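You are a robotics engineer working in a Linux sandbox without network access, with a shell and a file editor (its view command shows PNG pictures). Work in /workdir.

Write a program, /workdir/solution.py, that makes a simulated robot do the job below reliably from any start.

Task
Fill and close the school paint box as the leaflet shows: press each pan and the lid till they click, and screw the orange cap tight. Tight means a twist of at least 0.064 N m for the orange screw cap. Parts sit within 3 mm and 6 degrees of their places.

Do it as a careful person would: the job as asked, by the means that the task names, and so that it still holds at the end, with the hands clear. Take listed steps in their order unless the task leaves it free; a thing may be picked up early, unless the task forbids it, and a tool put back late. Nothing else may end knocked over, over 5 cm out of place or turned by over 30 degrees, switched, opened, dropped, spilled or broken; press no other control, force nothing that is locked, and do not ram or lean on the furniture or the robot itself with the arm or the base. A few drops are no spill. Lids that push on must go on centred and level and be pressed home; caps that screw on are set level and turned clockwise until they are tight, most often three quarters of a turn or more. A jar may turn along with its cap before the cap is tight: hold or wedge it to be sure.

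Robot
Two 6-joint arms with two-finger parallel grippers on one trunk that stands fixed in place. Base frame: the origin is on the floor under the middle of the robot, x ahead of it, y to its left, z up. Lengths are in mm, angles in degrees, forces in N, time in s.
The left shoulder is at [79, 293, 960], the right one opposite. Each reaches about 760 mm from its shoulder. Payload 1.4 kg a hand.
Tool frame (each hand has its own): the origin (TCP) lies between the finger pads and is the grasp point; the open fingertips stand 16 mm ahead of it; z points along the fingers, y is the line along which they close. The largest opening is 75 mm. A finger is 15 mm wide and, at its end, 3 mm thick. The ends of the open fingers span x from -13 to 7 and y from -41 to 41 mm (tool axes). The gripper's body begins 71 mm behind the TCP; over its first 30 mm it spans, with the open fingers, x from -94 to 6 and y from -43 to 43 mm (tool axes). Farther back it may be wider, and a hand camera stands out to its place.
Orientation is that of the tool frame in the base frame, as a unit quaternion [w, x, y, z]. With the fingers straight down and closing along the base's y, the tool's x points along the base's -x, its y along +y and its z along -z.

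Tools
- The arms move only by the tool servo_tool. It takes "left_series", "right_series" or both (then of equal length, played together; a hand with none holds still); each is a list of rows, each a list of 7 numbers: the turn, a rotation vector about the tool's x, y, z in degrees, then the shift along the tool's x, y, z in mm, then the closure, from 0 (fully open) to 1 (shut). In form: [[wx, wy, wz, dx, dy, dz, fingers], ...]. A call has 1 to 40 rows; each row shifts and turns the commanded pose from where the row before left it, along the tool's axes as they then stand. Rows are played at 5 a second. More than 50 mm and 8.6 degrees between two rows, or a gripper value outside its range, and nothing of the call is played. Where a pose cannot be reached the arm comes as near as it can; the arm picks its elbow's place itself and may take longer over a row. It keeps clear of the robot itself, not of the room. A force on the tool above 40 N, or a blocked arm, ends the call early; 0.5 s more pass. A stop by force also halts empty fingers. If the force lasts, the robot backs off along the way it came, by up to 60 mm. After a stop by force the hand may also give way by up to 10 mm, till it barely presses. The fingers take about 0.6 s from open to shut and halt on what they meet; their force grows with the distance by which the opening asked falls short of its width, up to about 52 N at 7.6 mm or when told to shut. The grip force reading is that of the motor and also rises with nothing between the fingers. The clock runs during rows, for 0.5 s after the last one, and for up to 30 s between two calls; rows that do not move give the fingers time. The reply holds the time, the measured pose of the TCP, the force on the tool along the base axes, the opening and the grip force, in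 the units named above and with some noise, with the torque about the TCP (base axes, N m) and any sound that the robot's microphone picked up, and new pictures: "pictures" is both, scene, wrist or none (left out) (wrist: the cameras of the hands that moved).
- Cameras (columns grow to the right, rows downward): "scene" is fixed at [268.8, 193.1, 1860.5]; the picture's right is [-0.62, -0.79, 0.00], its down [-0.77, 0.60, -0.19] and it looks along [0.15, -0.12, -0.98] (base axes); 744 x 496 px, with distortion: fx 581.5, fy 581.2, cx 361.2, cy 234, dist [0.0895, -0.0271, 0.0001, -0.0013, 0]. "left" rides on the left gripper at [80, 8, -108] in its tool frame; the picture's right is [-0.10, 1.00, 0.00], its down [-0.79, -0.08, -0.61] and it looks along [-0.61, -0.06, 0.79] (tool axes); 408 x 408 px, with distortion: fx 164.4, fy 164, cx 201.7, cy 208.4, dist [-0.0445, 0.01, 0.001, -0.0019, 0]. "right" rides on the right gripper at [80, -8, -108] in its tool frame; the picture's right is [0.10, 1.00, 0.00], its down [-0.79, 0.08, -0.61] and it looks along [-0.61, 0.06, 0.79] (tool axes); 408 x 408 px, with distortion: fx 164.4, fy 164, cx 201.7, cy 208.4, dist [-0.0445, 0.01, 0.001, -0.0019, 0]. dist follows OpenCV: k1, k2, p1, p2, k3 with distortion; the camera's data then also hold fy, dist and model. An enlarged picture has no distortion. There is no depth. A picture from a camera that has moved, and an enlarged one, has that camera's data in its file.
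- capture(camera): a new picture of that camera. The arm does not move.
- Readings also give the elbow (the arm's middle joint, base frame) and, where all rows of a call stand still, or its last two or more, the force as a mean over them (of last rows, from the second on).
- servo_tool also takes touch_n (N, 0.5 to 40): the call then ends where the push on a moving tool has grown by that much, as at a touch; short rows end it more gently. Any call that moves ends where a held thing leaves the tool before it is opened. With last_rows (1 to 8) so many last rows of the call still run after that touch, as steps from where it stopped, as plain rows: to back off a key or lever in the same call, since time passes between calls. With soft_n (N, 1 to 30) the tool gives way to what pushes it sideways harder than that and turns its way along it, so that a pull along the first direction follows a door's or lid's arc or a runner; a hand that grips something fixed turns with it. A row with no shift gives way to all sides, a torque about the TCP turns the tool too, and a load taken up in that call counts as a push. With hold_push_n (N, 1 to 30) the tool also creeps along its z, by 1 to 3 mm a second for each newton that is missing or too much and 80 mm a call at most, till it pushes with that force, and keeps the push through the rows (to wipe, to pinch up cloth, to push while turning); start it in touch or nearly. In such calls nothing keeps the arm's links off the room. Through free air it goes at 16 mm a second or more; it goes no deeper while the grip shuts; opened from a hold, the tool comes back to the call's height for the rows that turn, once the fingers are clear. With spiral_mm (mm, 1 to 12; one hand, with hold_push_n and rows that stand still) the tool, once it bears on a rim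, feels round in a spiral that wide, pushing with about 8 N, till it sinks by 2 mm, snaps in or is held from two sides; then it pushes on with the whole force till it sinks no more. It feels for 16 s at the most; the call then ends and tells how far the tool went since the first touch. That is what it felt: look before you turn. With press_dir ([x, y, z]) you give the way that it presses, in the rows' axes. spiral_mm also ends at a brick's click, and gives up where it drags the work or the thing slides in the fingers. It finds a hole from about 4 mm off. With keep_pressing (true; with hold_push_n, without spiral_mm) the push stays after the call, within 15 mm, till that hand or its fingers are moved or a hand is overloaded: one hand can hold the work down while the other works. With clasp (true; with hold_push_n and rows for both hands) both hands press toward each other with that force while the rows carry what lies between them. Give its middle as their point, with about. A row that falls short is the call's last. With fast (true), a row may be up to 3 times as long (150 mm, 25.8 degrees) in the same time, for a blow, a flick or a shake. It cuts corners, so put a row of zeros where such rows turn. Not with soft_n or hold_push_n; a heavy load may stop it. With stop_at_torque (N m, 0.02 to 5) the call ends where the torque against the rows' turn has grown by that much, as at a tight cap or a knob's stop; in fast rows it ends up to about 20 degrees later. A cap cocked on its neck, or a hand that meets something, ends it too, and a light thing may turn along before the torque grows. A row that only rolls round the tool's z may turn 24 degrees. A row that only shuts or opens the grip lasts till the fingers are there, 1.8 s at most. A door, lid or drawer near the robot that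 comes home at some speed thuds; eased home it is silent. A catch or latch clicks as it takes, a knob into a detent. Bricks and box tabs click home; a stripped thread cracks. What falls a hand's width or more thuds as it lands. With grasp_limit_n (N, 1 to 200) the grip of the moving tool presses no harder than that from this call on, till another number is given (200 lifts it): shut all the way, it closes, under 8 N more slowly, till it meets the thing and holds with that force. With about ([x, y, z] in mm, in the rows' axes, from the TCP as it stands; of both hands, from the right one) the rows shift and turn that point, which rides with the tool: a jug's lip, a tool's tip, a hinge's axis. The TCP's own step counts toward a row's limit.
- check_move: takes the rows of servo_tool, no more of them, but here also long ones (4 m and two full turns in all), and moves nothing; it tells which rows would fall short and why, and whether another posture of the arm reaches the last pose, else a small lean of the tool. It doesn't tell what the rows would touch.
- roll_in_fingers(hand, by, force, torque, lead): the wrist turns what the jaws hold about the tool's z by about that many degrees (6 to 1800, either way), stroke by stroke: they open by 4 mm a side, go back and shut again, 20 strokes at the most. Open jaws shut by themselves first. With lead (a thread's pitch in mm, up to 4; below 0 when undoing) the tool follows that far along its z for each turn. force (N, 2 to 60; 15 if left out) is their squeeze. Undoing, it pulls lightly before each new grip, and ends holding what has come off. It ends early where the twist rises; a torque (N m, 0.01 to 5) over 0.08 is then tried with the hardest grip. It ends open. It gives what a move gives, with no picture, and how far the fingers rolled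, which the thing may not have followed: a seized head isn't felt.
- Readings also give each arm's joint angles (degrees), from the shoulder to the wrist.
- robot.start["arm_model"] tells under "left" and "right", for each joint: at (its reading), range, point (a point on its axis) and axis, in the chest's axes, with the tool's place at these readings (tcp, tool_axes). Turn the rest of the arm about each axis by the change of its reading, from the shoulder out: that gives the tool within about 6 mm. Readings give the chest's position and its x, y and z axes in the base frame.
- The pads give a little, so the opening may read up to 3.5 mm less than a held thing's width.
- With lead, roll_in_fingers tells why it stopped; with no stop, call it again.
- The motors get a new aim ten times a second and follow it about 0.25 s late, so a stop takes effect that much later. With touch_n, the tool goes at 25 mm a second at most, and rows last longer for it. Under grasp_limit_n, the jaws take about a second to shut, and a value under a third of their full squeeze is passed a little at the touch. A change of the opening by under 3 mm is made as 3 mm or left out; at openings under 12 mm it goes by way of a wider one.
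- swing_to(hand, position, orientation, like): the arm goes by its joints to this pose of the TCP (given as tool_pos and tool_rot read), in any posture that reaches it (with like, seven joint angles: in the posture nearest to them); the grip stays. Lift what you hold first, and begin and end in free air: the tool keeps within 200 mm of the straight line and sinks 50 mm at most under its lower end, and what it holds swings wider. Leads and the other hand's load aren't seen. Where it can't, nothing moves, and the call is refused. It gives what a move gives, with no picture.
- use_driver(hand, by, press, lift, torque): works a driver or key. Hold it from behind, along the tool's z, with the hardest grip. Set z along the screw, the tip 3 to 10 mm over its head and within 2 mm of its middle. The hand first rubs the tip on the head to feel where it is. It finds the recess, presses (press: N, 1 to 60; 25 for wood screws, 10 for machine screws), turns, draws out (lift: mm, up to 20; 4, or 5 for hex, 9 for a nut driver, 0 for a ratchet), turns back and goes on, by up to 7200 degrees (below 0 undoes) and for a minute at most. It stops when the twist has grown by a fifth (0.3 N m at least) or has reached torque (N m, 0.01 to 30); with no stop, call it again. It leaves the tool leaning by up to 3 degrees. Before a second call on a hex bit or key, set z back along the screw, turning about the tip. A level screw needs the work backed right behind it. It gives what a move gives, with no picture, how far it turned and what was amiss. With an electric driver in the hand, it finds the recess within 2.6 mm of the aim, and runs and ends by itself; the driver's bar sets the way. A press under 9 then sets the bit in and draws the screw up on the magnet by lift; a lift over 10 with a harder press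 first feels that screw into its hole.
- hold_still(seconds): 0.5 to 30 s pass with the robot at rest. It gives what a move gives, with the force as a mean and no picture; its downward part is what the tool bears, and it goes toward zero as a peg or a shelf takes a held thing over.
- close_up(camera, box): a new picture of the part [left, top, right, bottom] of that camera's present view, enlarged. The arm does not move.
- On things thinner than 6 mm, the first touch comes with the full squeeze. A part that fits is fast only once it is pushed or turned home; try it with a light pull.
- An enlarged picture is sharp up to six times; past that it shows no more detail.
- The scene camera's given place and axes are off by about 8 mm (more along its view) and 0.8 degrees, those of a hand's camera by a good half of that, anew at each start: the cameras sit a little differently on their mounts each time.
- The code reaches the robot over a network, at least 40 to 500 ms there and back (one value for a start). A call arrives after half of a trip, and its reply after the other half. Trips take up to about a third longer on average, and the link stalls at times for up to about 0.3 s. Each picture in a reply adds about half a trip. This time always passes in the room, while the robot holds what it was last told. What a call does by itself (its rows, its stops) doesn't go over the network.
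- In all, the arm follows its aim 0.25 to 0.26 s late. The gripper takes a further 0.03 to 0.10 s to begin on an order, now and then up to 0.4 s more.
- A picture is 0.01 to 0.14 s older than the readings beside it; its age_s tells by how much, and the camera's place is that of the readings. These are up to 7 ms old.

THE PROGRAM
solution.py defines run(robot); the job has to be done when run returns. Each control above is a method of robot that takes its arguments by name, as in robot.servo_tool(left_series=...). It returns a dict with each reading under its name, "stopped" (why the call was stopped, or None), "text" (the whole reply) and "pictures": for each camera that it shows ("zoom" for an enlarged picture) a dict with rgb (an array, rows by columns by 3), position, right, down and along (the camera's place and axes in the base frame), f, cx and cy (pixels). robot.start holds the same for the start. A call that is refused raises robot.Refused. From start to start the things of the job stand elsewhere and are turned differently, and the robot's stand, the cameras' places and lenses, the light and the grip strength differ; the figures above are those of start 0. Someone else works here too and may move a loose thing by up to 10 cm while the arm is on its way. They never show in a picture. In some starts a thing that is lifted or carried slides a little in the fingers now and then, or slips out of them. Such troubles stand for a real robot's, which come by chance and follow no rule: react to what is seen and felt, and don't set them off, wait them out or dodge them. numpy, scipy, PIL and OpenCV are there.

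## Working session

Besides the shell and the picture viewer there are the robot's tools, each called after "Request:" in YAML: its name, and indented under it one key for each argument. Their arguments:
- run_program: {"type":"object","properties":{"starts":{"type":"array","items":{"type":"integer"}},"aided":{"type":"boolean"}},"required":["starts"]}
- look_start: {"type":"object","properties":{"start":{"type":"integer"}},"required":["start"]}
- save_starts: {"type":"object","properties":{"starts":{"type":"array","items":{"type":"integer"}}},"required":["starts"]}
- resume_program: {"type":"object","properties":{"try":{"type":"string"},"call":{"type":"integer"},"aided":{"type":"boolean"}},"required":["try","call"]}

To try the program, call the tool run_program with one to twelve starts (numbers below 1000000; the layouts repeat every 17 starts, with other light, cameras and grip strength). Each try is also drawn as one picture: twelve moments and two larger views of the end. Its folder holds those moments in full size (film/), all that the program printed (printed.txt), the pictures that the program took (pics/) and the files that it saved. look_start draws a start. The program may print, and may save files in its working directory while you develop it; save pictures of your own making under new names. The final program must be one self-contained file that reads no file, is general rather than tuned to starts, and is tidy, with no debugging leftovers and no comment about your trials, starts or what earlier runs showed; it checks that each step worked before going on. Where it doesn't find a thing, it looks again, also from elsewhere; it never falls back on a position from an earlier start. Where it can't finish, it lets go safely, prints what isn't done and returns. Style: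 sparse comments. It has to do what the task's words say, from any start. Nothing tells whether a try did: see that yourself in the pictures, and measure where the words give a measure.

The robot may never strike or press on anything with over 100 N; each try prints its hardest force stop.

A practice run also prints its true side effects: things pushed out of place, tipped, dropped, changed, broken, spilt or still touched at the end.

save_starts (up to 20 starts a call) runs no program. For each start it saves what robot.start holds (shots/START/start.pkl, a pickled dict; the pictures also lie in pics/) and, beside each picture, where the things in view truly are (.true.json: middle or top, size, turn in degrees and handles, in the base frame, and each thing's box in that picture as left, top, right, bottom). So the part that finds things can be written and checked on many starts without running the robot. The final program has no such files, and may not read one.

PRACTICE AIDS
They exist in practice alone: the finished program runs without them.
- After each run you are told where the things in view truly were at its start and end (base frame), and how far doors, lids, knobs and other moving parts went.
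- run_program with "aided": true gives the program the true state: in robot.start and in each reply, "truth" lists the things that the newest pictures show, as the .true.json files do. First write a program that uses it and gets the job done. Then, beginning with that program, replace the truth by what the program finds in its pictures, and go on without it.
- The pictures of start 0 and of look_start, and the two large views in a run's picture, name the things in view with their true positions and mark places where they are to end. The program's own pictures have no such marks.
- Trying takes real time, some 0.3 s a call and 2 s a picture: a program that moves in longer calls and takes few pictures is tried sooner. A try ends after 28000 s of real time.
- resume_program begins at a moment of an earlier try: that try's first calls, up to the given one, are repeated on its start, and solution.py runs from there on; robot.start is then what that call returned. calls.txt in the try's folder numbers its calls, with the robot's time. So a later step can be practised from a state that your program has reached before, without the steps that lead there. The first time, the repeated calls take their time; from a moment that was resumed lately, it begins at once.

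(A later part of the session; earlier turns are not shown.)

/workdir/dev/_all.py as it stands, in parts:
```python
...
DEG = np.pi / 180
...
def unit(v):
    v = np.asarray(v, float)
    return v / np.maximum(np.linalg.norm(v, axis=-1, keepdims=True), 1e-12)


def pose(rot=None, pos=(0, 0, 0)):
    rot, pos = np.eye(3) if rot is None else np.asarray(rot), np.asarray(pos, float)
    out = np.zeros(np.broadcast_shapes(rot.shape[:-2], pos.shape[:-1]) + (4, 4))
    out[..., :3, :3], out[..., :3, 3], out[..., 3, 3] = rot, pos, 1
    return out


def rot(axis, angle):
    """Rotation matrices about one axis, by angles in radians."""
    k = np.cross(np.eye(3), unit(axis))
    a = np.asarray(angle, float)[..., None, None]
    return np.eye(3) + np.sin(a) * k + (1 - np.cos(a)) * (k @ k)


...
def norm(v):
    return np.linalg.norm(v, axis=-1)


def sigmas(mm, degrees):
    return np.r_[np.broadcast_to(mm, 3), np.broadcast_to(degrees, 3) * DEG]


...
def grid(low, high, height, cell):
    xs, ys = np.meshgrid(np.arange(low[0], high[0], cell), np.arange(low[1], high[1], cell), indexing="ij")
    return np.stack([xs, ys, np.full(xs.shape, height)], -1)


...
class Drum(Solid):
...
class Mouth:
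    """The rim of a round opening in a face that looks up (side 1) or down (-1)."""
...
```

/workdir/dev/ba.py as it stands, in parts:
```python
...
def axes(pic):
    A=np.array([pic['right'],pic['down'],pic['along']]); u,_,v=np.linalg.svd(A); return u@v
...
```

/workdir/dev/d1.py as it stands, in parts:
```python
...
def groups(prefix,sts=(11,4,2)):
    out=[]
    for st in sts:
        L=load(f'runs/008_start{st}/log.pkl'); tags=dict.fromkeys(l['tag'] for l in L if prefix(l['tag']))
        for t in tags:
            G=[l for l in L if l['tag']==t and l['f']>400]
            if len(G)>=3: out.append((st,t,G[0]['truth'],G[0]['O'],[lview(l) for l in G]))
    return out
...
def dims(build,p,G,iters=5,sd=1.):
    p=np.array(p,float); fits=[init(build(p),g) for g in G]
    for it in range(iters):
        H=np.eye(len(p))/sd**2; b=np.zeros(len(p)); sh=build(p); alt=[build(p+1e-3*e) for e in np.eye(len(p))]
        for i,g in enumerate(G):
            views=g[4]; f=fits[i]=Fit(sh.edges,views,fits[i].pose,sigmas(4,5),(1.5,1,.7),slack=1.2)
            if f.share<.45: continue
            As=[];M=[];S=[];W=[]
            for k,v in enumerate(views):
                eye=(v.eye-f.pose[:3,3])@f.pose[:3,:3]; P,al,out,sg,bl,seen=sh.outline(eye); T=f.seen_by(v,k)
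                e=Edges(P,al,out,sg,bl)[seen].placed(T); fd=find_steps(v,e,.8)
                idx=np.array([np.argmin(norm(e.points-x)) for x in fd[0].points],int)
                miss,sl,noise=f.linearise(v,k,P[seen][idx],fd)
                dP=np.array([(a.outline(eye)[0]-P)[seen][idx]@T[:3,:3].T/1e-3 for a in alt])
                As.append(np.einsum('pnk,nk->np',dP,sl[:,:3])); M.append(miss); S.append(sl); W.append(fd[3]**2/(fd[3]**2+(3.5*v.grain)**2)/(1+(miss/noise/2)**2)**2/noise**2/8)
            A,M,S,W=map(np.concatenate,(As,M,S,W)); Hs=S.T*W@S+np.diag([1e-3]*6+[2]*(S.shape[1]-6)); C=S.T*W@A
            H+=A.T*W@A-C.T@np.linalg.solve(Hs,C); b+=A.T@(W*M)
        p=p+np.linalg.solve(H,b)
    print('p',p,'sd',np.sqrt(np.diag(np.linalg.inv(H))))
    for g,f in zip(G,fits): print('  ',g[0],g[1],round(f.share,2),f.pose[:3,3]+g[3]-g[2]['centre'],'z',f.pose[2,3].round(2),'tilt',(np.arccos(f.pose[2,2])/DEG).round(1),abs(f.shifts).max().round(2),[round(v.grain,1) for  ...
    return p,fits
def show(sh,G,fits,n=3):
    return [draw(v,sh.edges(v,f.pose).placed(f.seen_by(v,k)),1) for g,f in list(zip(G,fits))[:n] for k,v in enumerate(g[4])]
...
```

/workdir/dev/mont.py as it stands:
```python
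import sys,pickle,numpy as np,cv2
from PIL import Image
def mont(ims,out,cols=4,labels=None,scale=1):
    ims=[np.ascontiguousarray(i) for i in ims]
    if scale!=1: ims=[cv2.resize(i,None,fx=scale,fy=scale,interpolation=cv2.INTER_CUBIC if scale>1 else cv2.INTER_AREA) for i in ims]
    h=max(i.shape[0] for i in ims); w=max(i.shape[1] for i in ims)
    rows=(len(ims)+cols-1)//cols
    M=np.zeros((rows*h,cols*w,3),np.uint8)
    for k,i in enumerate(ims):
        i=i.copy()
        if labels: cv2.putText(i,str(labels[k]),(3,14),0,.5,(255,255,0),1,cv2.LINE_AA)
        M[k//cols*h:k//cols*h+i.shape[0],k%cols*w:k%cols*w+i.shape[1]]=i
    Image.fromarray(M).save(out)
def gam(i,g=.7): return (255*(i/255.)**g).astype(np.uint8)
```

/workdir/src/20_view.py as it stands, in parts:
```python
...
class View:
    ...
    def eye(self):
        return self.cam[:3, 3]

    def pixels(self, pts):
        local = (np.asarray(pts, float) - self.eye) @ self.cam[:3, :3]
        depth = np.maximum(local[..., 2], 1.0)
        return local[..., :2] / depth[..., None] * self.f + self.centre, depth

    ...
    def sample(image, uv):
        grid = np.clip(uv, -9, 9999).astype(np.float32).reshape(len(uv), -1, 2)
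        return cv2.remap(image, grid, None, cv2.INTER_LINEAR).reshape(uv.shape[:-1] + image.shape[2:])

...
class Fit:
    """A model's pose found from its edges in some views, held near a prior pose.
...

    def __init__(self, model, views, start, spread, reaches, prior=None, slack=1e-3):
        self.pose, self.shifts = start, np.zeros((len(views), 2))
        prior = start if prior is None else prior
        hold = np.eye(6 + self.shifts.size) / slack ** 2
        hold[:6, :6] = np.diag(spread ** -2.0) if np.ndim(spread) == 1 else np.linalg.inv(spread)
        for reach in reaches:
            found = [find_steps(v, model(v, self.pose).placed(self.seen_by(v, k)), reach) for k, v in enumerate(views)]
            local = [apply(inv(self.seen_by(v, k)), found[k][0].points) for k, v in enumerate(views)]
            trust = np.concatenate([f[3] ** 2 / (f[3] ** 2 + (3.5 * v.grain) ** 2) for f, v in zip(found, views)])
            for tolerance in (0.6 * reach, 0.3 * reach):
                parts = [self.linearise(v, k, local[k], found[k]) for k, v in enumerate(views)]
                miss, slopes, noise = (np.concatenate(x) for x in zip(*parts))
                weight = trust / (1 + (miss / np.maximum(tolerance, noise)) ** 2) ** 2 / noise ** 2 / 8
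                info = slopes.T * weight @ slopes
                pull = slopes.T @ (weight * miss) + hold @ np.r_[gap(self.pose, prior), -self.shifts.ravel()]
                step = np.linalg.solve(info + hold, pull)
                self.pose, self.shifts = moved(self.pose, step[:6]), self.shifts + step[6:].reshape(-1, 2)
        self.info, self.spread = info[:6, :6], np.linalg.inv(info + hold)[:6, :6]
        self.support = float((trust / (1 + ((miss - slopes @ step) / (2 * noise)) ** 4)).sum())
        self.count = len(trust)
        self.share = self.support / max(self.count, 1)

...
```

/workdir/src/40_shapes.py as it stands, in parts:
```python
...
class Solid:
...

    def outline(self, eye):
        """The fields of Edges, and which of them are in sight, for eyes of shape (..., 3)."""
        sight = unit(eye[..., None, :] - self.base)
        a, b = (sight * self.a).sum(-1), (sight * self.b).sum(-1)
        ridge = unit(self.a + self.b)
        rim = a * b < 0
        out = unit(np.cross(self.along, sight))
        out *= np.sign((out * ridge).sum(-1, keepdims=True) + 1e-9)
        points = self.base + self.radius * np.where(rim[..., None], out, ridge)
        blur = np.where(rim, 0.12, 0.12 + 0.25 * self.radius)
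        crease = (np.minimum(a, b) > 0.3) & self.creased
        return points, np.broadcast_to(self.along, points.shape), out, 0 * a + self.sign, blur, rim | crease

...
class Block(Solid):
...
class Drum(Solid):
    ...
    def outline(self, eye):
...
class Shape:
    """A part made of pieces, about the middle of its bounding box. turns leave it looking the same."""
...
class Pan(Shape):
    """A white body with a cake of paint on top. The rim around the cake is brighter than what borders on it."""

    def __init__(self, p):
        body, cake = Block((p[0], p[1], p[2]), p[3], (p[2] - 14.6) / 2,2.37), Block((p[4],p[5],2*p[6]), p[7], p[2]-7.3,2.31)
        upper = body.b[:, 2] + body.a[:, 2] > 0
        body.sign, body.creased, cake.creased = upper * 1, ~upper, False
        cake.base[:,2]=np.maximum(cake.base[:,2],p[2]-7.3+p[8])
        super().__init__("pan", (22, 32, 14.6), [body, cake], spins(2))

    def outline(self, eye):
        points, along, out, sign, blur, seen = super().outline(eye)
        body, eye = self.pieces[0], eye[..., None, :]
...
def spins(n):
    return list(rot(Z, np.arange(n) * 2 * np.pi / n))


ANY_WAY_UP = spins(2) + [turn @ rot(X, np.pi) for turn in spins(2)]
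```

View /workdir/pics/a.png

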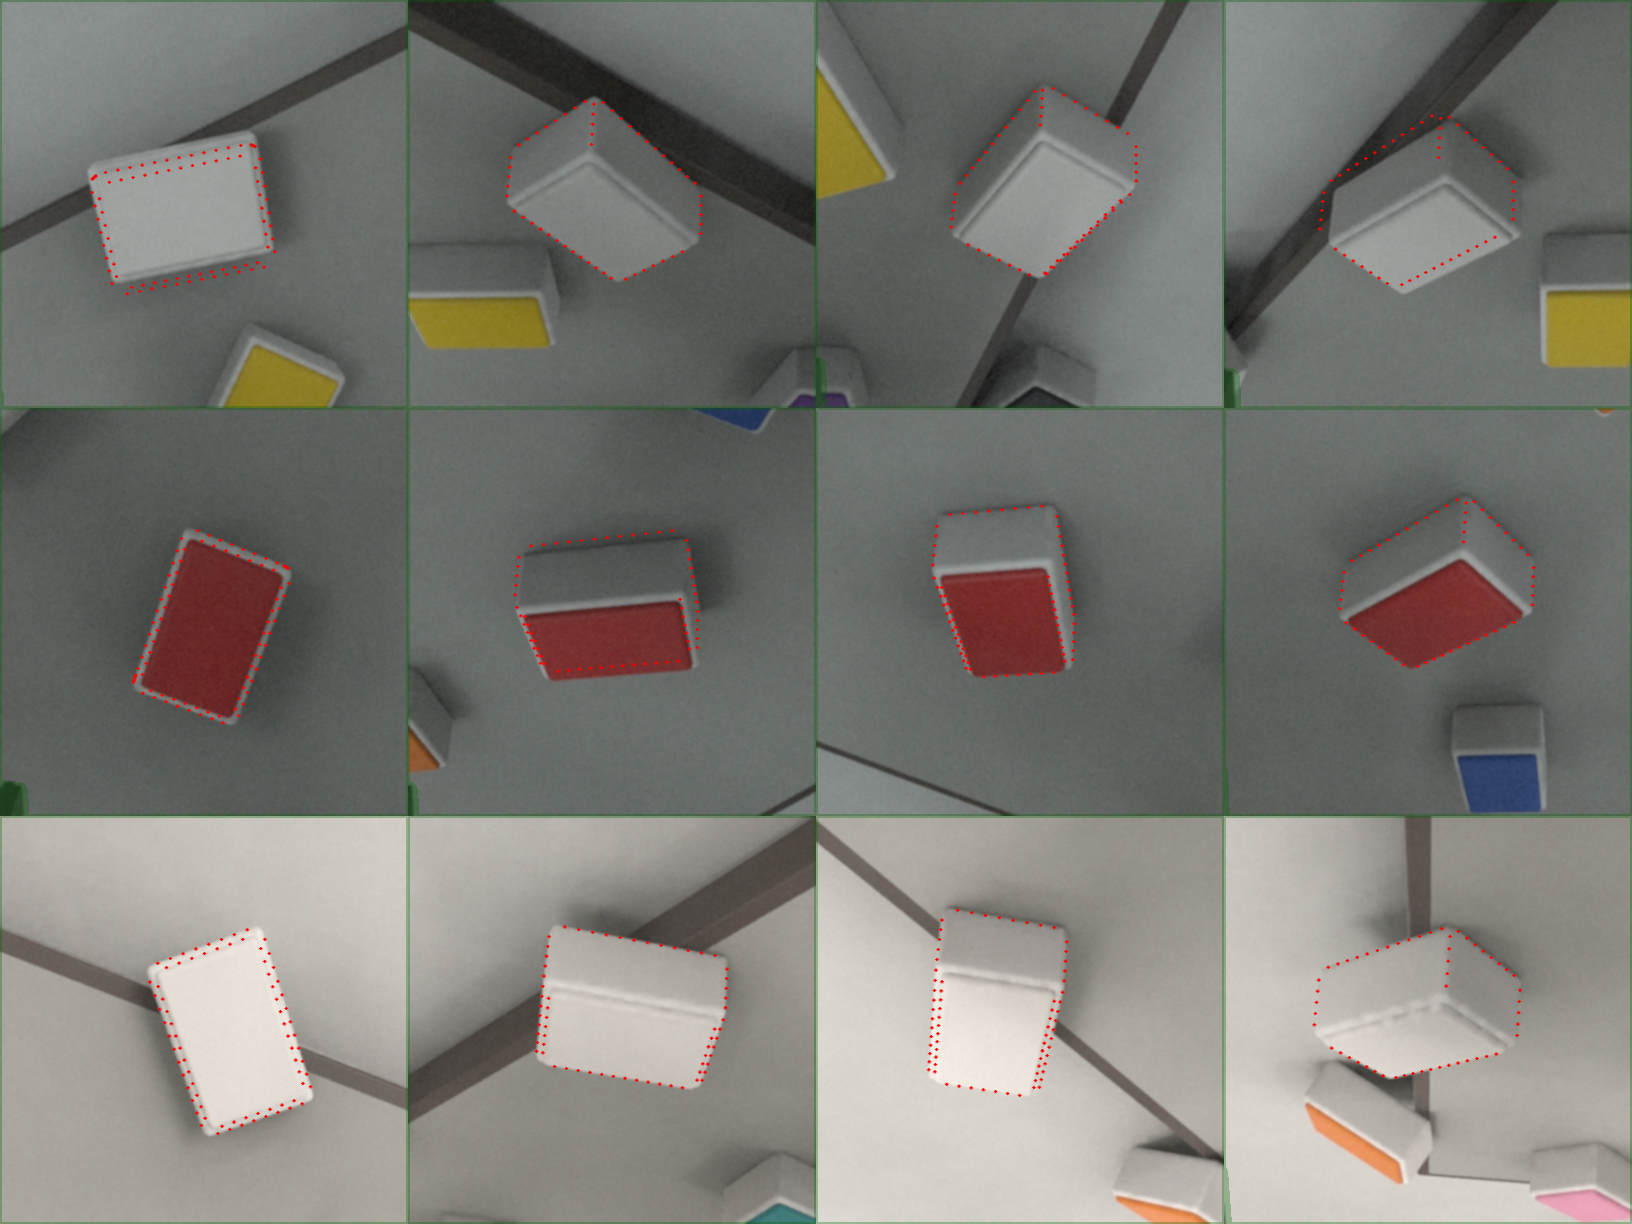

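```bash
cd /workdir; python - <<'E'
s=open('src/40_shapes.py').read()
s=s.replace('''        points = self.base + self.radius * np.where(rim[..., None], out, ridge)
        blur = np.where(rim, 0.12, 0.12 + 0.25 * self.radius)''','''        radius = np.broadcast_to(self.radius, len(self.base))
        points = self.base + radius[:, None] * np.where(rim[..., None], out, ridge)
        blur = np.where(rim, 0.12, 0.12 + 0.25 * radius)''')
a=s.index("    def __init__(self, p):"); b=s.index("    def outline(self, eye):\n        points, along, out, sign, blur, seen = super()")
s=s[:a]+'''    def __init__(self, p):
        body, cake = Block((p[0], p[1], p[2]), p[3], (p[2] - 15) / 2,2.37), Block((p[4],p[5],p[6]), p[7], p[2]-7.5+p[6]/2,2.31)
        upper, foot = body.a[:, 2] + body.b[:, 2] > 0, cake.a[:, 2] + cake.b[:, 2] < 0
        body.sign, body.creased, cake.creased = upper * 1, ~upper, False
        cake.base[foot] += (cake.a + cake.b)[foot] * cake.radius
        cake.radius = cake.radius * ~foot
        super().__init__("pan", (22, 32, 15), [body, cake], spins(2))

'''+s[b:]
open('src/40_shapes.py','w').write(s)
s=open('src/20_view.py').read()
s=s.replace('''prior=None, slack=1e-3):
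        self.pose, self.shifts = start, np.zeros((len(views), 2))''','''prior=None, slack=1e-3, shifts=None):
        self.pose, self.shifts = start, np.zeros((len(views), 2)) if shifts is None else shifts''')
open('src/20_view.py','w').write(s)
E
cat > src/45_search.py <<'E'


# ---------------------------------------------------------------- finding a part's pose

def turned_up(ups, step):
    """Orientations that bring each of these directions of a part to the top, at every yaw."""
    axis = np.cross(ups, Z) + 1e-6 * X
    upright = Rotation.from_rotvec(unit(axis) * np.arccos(np.clip(ups[:, 2:], -1, 1))).as_matrix()
    return (rot(Z, np.arange(0, 360, step) * DEG)[:, None] @ upright).reshape(-1, 3, 3)


def sphere(n):
    k = np.arange(n) + 0.5
    z = 1 - 2 * k / n
    return np.c_[np.sqrt(1 - z * z) * np.cos(2.39996 * k), np.sqrt(1 - z * z) * np.sin(2.39996 * k), z]


def angle_between(a, b, turns):
    """The least angle from orientations a to b, for a part that these turns leave unchanged."""
    trace = np.einsum("...ij,kij->...k", a, b @ turns)
    return np.arccos(np.clip((trace.max(-1) - 1) / 2, -1, 1))


def distinct(orientations, turns, apart, most=None):
    kept, left = [], np.arange(len(orientations))
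    while len(left) and len(kept) != most:
        kept.append(left[0])
        left = left[angle_between(orientations[left], orientations[left[0]], turns) > apart]
    return np.array(kept)


class Patch:
    """How clearly edges of each direction show in a view around a point, as seen straight along the ray to it."""

    CELL, SIZE, WAYS = 0.75, 112, 8

    def __init__(self, view, point):
        self.eye, self.point = view.eye, point
        self.ahead, self.distance = unit(point - view.eye), norm(point - view.eye)
        first = unit(np.cross(view.cam[:3, 1], self.ahead))
        self.axes = np.array([first, np.cross(self.ahead, first)])
        half = self.CELL * self.SIZE / 2
        uv = view.pixels(point + grid((-half, -half), (half, half), 0, self.CELL)[..., :2] @ self.axes)[0]
        blur = max(0.35 * self.CELL * view.f / self.distance, 0.1)
        rgb = view.sample(cv2.GaussianBlur(view.rgb, (0, 0), blur), uv)
        self.seen = cv2.erode((view.sample(view.clear, uv) > 0.99).astype(np.float32), np.ones((3, 3)))
        slopes = np.gradient(rgb, axis=(0, 1))
        whole = np.sqrt((slopes[0] ** 2 + slopes[1] ** 2).sum(-1)) + 1e-6
        floor = 3 * np.median(whole[self.seen > 0]) if self.seen.any() else 1
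        self.maps = []
        for angle in np.arange(self.WAYS) * np.pi / self.WAYS:
            across = norm(np.cos(angle) * slopes[0] + np.sin(angle) * slopes[1])
            clear = (across ** 2 / (across ** 2 + floor ** 2) * (across / whole) ** 8).astype(np.float32)
            clear = cv2.GaussianBlur(cv2.dilate(clear, np.ones((3, 3))), (0, 0), 1)
            self.maps.append((clear - 0.3) * self.seen)
        self.maps = np.array(self.maps).ravel()

    def scan(self, sketch, orientations, reach):
        """For each orientation the best score within reach, and the sideways shift that gives it."""
        points, along, _, _, _, seen = sketch.outline((self.eye - self.point) @ orientations)
        frames = np.swapaxes(orientations, 1, 2) @ np.c_[self.axes.T, self.ahead]
        order = np.argsort(~seen, 1, kind="stable")[:, :seen.sum(1).max()]
        points, along = (np.take_along_axis(v, order[..., None], 1) @ frames for v in (points, along))
        seen = np.take_along_axis(seen, order, 1) * norm(along[..., :2])
        cells = points[..., :2] / (1 + points[..., 2:] / self.distance) / self.CELL + self.SIZE / 2
        ways = np.round(np.arctan2(along[..., 0], -along[..., 1]) / np.pi * self.WAYS).astype(int) % self.WAYS
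        steps = np.arange(-(reach // 1.5), reach // 1.5 + 1).astype(int) * 2
        shifts = np.array([s for s in itertools.product(steps, steps) if norm(s) * self.CELL <= reach])
        index = (ways * self.SIZE ** 2 + cells.round() @ (self.SIZE, 1)).astype(np.int32)
        weights = seen.astype(np.float32)
        scores = np.array([(self.maps.take(index + s, mode="clip") * weights).sum(1) for s in shifts @ (self.SIZE, 1)])
        return scores.max(0), shifts[scores.argmax(0)] * self.CELL @ self.axes
E
cat > dev/s1.py <<'E'
from lib import *
from d1 import groups,dims,show
import d1
def orients(turns):
    flat=turned_up(np.r_[np.eye(3),-np.eye(3)],7.5); allo=np.r_[flat,turned_up(sphere(230),13.33)]
    k=distinct(allo,turns,5*DEG); return allo[k],k<len(flat)
def search(shape,sketch,ors,flat,views,point,flips,reach=7,most=6):
    P=[Patch(v,point) for v in views]; R=[p.scan(sketch,ors,reach) for p in P]
    score=sum(r[0] for r in R)*(1+.08*flat); order=np.argsort(-score); fits=[]
    for i in order[distinct(ors[order],sketch.turns,20*DEG,most)]:
        A=np.concatenate([p.axes for p in P]+[np.eye(3)*.15]); b=np.concatenate([p.axes@r[1][i] for p,r in zip(P,R)]+[np.zeros(3)])
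        d=np.linalg.lstsq(A,b,rcond=None)[0]; sh=np.array([(r[1][i]-p.axes.T@p.axes@d)@v.cam[:3,:2] for p,r,v in zip(P,R,views)])
        for fl in flips: fits.append(Fit(shape.edges,views,pose(ors[i]@fl,point+d),sigmas(5,10),(2.5,1.5,1,.7),slack=1.5,shifts=sh))
    return sorted(fits,key=lambda f:.4*f.count-f.support)
if __name__=='__main__':
    t=time.time(); ors,flat=orients(np.array(ANY_WAY_UP)); print(len(ors),flat.sum(),time.time()-t)
    sk=Shape('s',(22,32,15),[Block((21.5,31.5,14.2),1,0,4.5)],ANY_WAY_UP); p0=[22,32,13.5,1.2,19.6,29.6,1.3,.5]; PAN=Pan(p0)
    G=groups(lambda t:'pan' in t); F={}
    for g in G:
        t=time.time(); fs=search(PAN,sk,ors,flat,g[4],np.array(g[2]['centre'])-g[3],[np.eye(3),rot(X,np.pi)]); F[id(g)]=fs[0]
        print(g[0],g[1],g[2]['tilt'],round(time.time()-t,1),[(round(f.support-.4*f.count),round(f.share,2),int(np.arccos(f.pose[2,2])/DEG)) for f in fs[:4]])
    G=[g for g in G if F[id(g)].share>.6]
    d1.init=lambda s,g:F[id(g)]
    p,F=dims(Pan,p0,G,6)
    mont(show(Pan(p),[G[0],G[3],G[5]],[F[0],F[3],F[5]]),'pics/a.png',4)
E
sed -i 's/(1.5,1,.7),slack=1.2)/(1,.7),slack=1.5,shifts=fits[i].shifts)/' dev/d1.py; python dev/s1.py
```

```text
4109 72 1.725093126296997
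11 yellow paint pan 0 0.9 [(-83, 0.08, 129), (-85, 0.07, 132), (-86, 0.07, 110), (-87, 0.07, 96)]
11 red paint pan 34 1.3 [(175, 0.91, 33), (175, 0.91, 33), (122, 0.84, 146), (110, 0.8, 146)]
11 grey paint pan 0 0.9 [(150, 0.86, 0), (131, 0.82, 0), (104, 0.79, 178), (95, 0.77, 177)]
11 black paint pan 0 1.0 [(165, 0.9, 0), (165, 0.9, 0), (111, 0.8, 178), (93, 0.73, 177)]
4 white paint pan 0 1.0 [(135, 0.81, 0), (135, 0.81, 0), (134, 0.86, 179), (134, 0.85, 179)]
4 yellow paint pan 0 0.9 [(149, 0.85, 0), (97, 0.69, 4), (96, 0.78, 179), (76, 0.7, 175)]
4 red paint pan 0 1.0 [(149, 0.86, 1), (149, 0.86, 1), (109, 0.73, 0), (102, 0.77, 178)]
4 grey paint pan 0 1.0 [(156, 0.87, 0), (107, 0.72, 3), (102, 0.8, 178), (86, 0.67, 6)]
2 white paint pan 0 1.0 [(126, 0.8, 0), (124, 0.83, 179), (110, 0.78, 175), (90, 0.68, 1)]
2 yellow paint pan 0 0.9 [(152, 0.89, 0), (145, 0.87, 0), (123, 0.76, 178), (78, 0.65, 173)]
2 red paint pan 0 0.9 [(160, 0.9, 0), (97, 0.75, 177), (58, 0.61, 173), (54, 0.57, 5)]
2 black paint pan 37 0.9 [(130, 0.78, 36), (103, 0.77, 142), (43, 0.56, 153), (31, 0.49, 28)]
p [22.05 32.02 13.51  1.19 19.6  29.57  1.46  1.44] sd [0.06 0.07 0.08 0.13 0.06 0.07 0.13 0.26]
   11 red paint pan 0.94 [-4.02 -0.08 -0.18] z 1.82 tilt 33.7 0.59 [1.3]
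   11 grey paint pan 0.88 [-4.31 -2.16 -0.92] z 6.08 tilt 0.5 0.89 [1.2]
   11 black paint pan 0.93 [-4.82 -1.35  0.69] z 7.69 tilt 0.6 1.28 [1.2]
   4 white paint pan 0.81 [-1.38 -3.3  -0.58] z 6.42 tilt 0.4 1.89 [1.4]
   4 yellow paint pan 0.89 [-0.86 -2.9  -1.81] z 5.19 tilt 0.5 2.91 [1.3]
   4 red paint pan 0.9 [-0.21 -1.98 -3.77] z 3.23 tilt 0.8 2.23 [1.3]
   4 grey paint pan 0.89 [-0.04 -1.71 -0.5 ] z 6.5 tilt 0.6 1.8 [1.3]
   2 white paint pan 0.79 [-5.93 -1.48  1.37] z 8.37 tilt 0.5 1.14 [1.2]
   2 yellow paint pan 0.9 [-2.63 -2.08  0.72] z 7.72 tilt 0.1 0.73 [1.2]
   2 red paint pan 0.93 [-1.66 -1.43  1.23] z 8.23 tilt 0.1 0.96 [1.3]
   2 black paint pan 0.83 [-7.12  0.52  0.93] z 4.93 tilt 36.3 1.96 [1.2]
```

```bash
cd /workdir; cat > dev/s2.py <<'E'
from s1 import *
ors,flat=orients(np.array(ANY_WAY_UP)); ors4,flat4=orients(np.array(spins(4))); ims=[]
def well(p):
    b,n=Block((p[0],p[0],p[1]),p[2],p[1]/2-12.5,2.37),Drum(p[3],p[4]-p[1],p[5],(p[4]+p[1])/2-12.5,2.37)
    return Shape('well',(34,34,25),[b,n,Mouth(p[6],p[4]-12.5,1,2.4)],spins(4))
box=lambda p: Shape('b',p[:3],[Block(p[:3],p[3],0,2.37)],ANY_WAY_UP)
for key,build,p0,o,fl in (('well',well,[34,17,3,24.4,25,.3,21],ors4,flat4),('dabber',box,[36,26,18,2.5],ors,flat),('eraser',box,[40,18,15,2],ors,flat)):
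    G=groups(lambda t:key in t); F={}; sh=build(p0)
    for g in G:
        t=time.time(); fs=search(sh,sh,o,fl,g[4],np.array(g[2]['centre'])-g[3],[np.eye(3)]); F[id(g)]=fs[0]
        print(g[0],g[1],g[2]['tilt'],round(time.time()-t,1),[(round(f.support-.4*f.count),round(f.share,2),int(np.arccos(f.pose[2,2])/DEG)) for f in fs[:4]])
    d1.init=lambda s,g:F[id(g)]
    p,F=dims(build,p0,G,6); ims+=show(build(p),G,F,2 if key=='well' else 1)
mont(ims,'pics/a.png',4,scale=.85)
E
python dev/s2.py
```

```text
11 square water well 0 3.5 [(208, 0.78, 0), (78, 0.55, 0), (54, 0.5, 2), (10, 0.42, 25)]
4 square water well 180 3.2 [(115, 0.82, 179), (69, 0.64, 175), (59, 0.62, 176), (-1, 0.4, 163)]
2 square water well 0 3.4 [(230, 0.83, 0), (101, 0.59, 1), (58, 0.51, 12), (48, 0.49, 15)]
p [34.1  18.04  3.88 23.9  25.5  -0.03 21.33] sd [0.1  0.22 0.24 0.1  0.14 0.18 0.09]
   11 square water well 0.84 [-1.62  2.05  0.61] z 12.61 tilt 0.3 1.63 [0.8]
   4 square water well 0.87 [0.45 1.77 0.64] z 0.64 tilt 179.7 1.27 [0.9]
   2 square water well 0.89 [ 0.09  3.04 -0.53] z 11.47 tilt 0.4 1.23 [0.7]
11 yellow dabber 28 1.1 [(132, 0.85, 151), (131, 0.85, 151), (89, 0.71, 26), (72, 0.66, 147)]
2 yellow dabber 0 1.1 [(134, 0.88, 1), (76, 0.68, 3), (56, 0.6, 168), (28, 0.51, 21)]
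p [35.95 25.94 17.88  2.81] sd [0.15 0.12 0.25 0.27]
   11 yellow dabber 0.86 [-0.72  4.66 -0.44] z 5.56 tilt 152.3 1.83 [0.8]
   2 yellow dabber 0.89 [1.85 5.56 0.4 ] z 9.4 tilt 0.7 1.72 [0.6]
11 green eraser 0 1.0 [(123, 0.9, 0), (84, 0.72, 3), (60, 0.65, 6), (56, 0.63, 69)]
4 green eraser 0 1.0 [(100, 0.88, 0), (99, 0.88, 1), (94, 0.84, 0), (29, 0.53, 93)]
2 green eraser 0 1.1 [(126, 0.87, 0), (103, 0.79, 173), (67, 0.65, 75), (34, 0.53, 166)]
p [39.89 17.96 15.07  2.03] sd [0.13 0.11 0.22 0.25]
   11 green eraser 0.9 [-1.45  3.03  1.23] z 8.23 tilt 0.4 1.74 [0.8]
   4 green eraser 0.85 [0.62 1.56 0.86] z 7.86 tilt 0.3 1.37 [0.8]
   2 green eraser 0.87 [0.08 4.93 0.17] z 7.17 tilt 0.5 1.59 [0.5]
```

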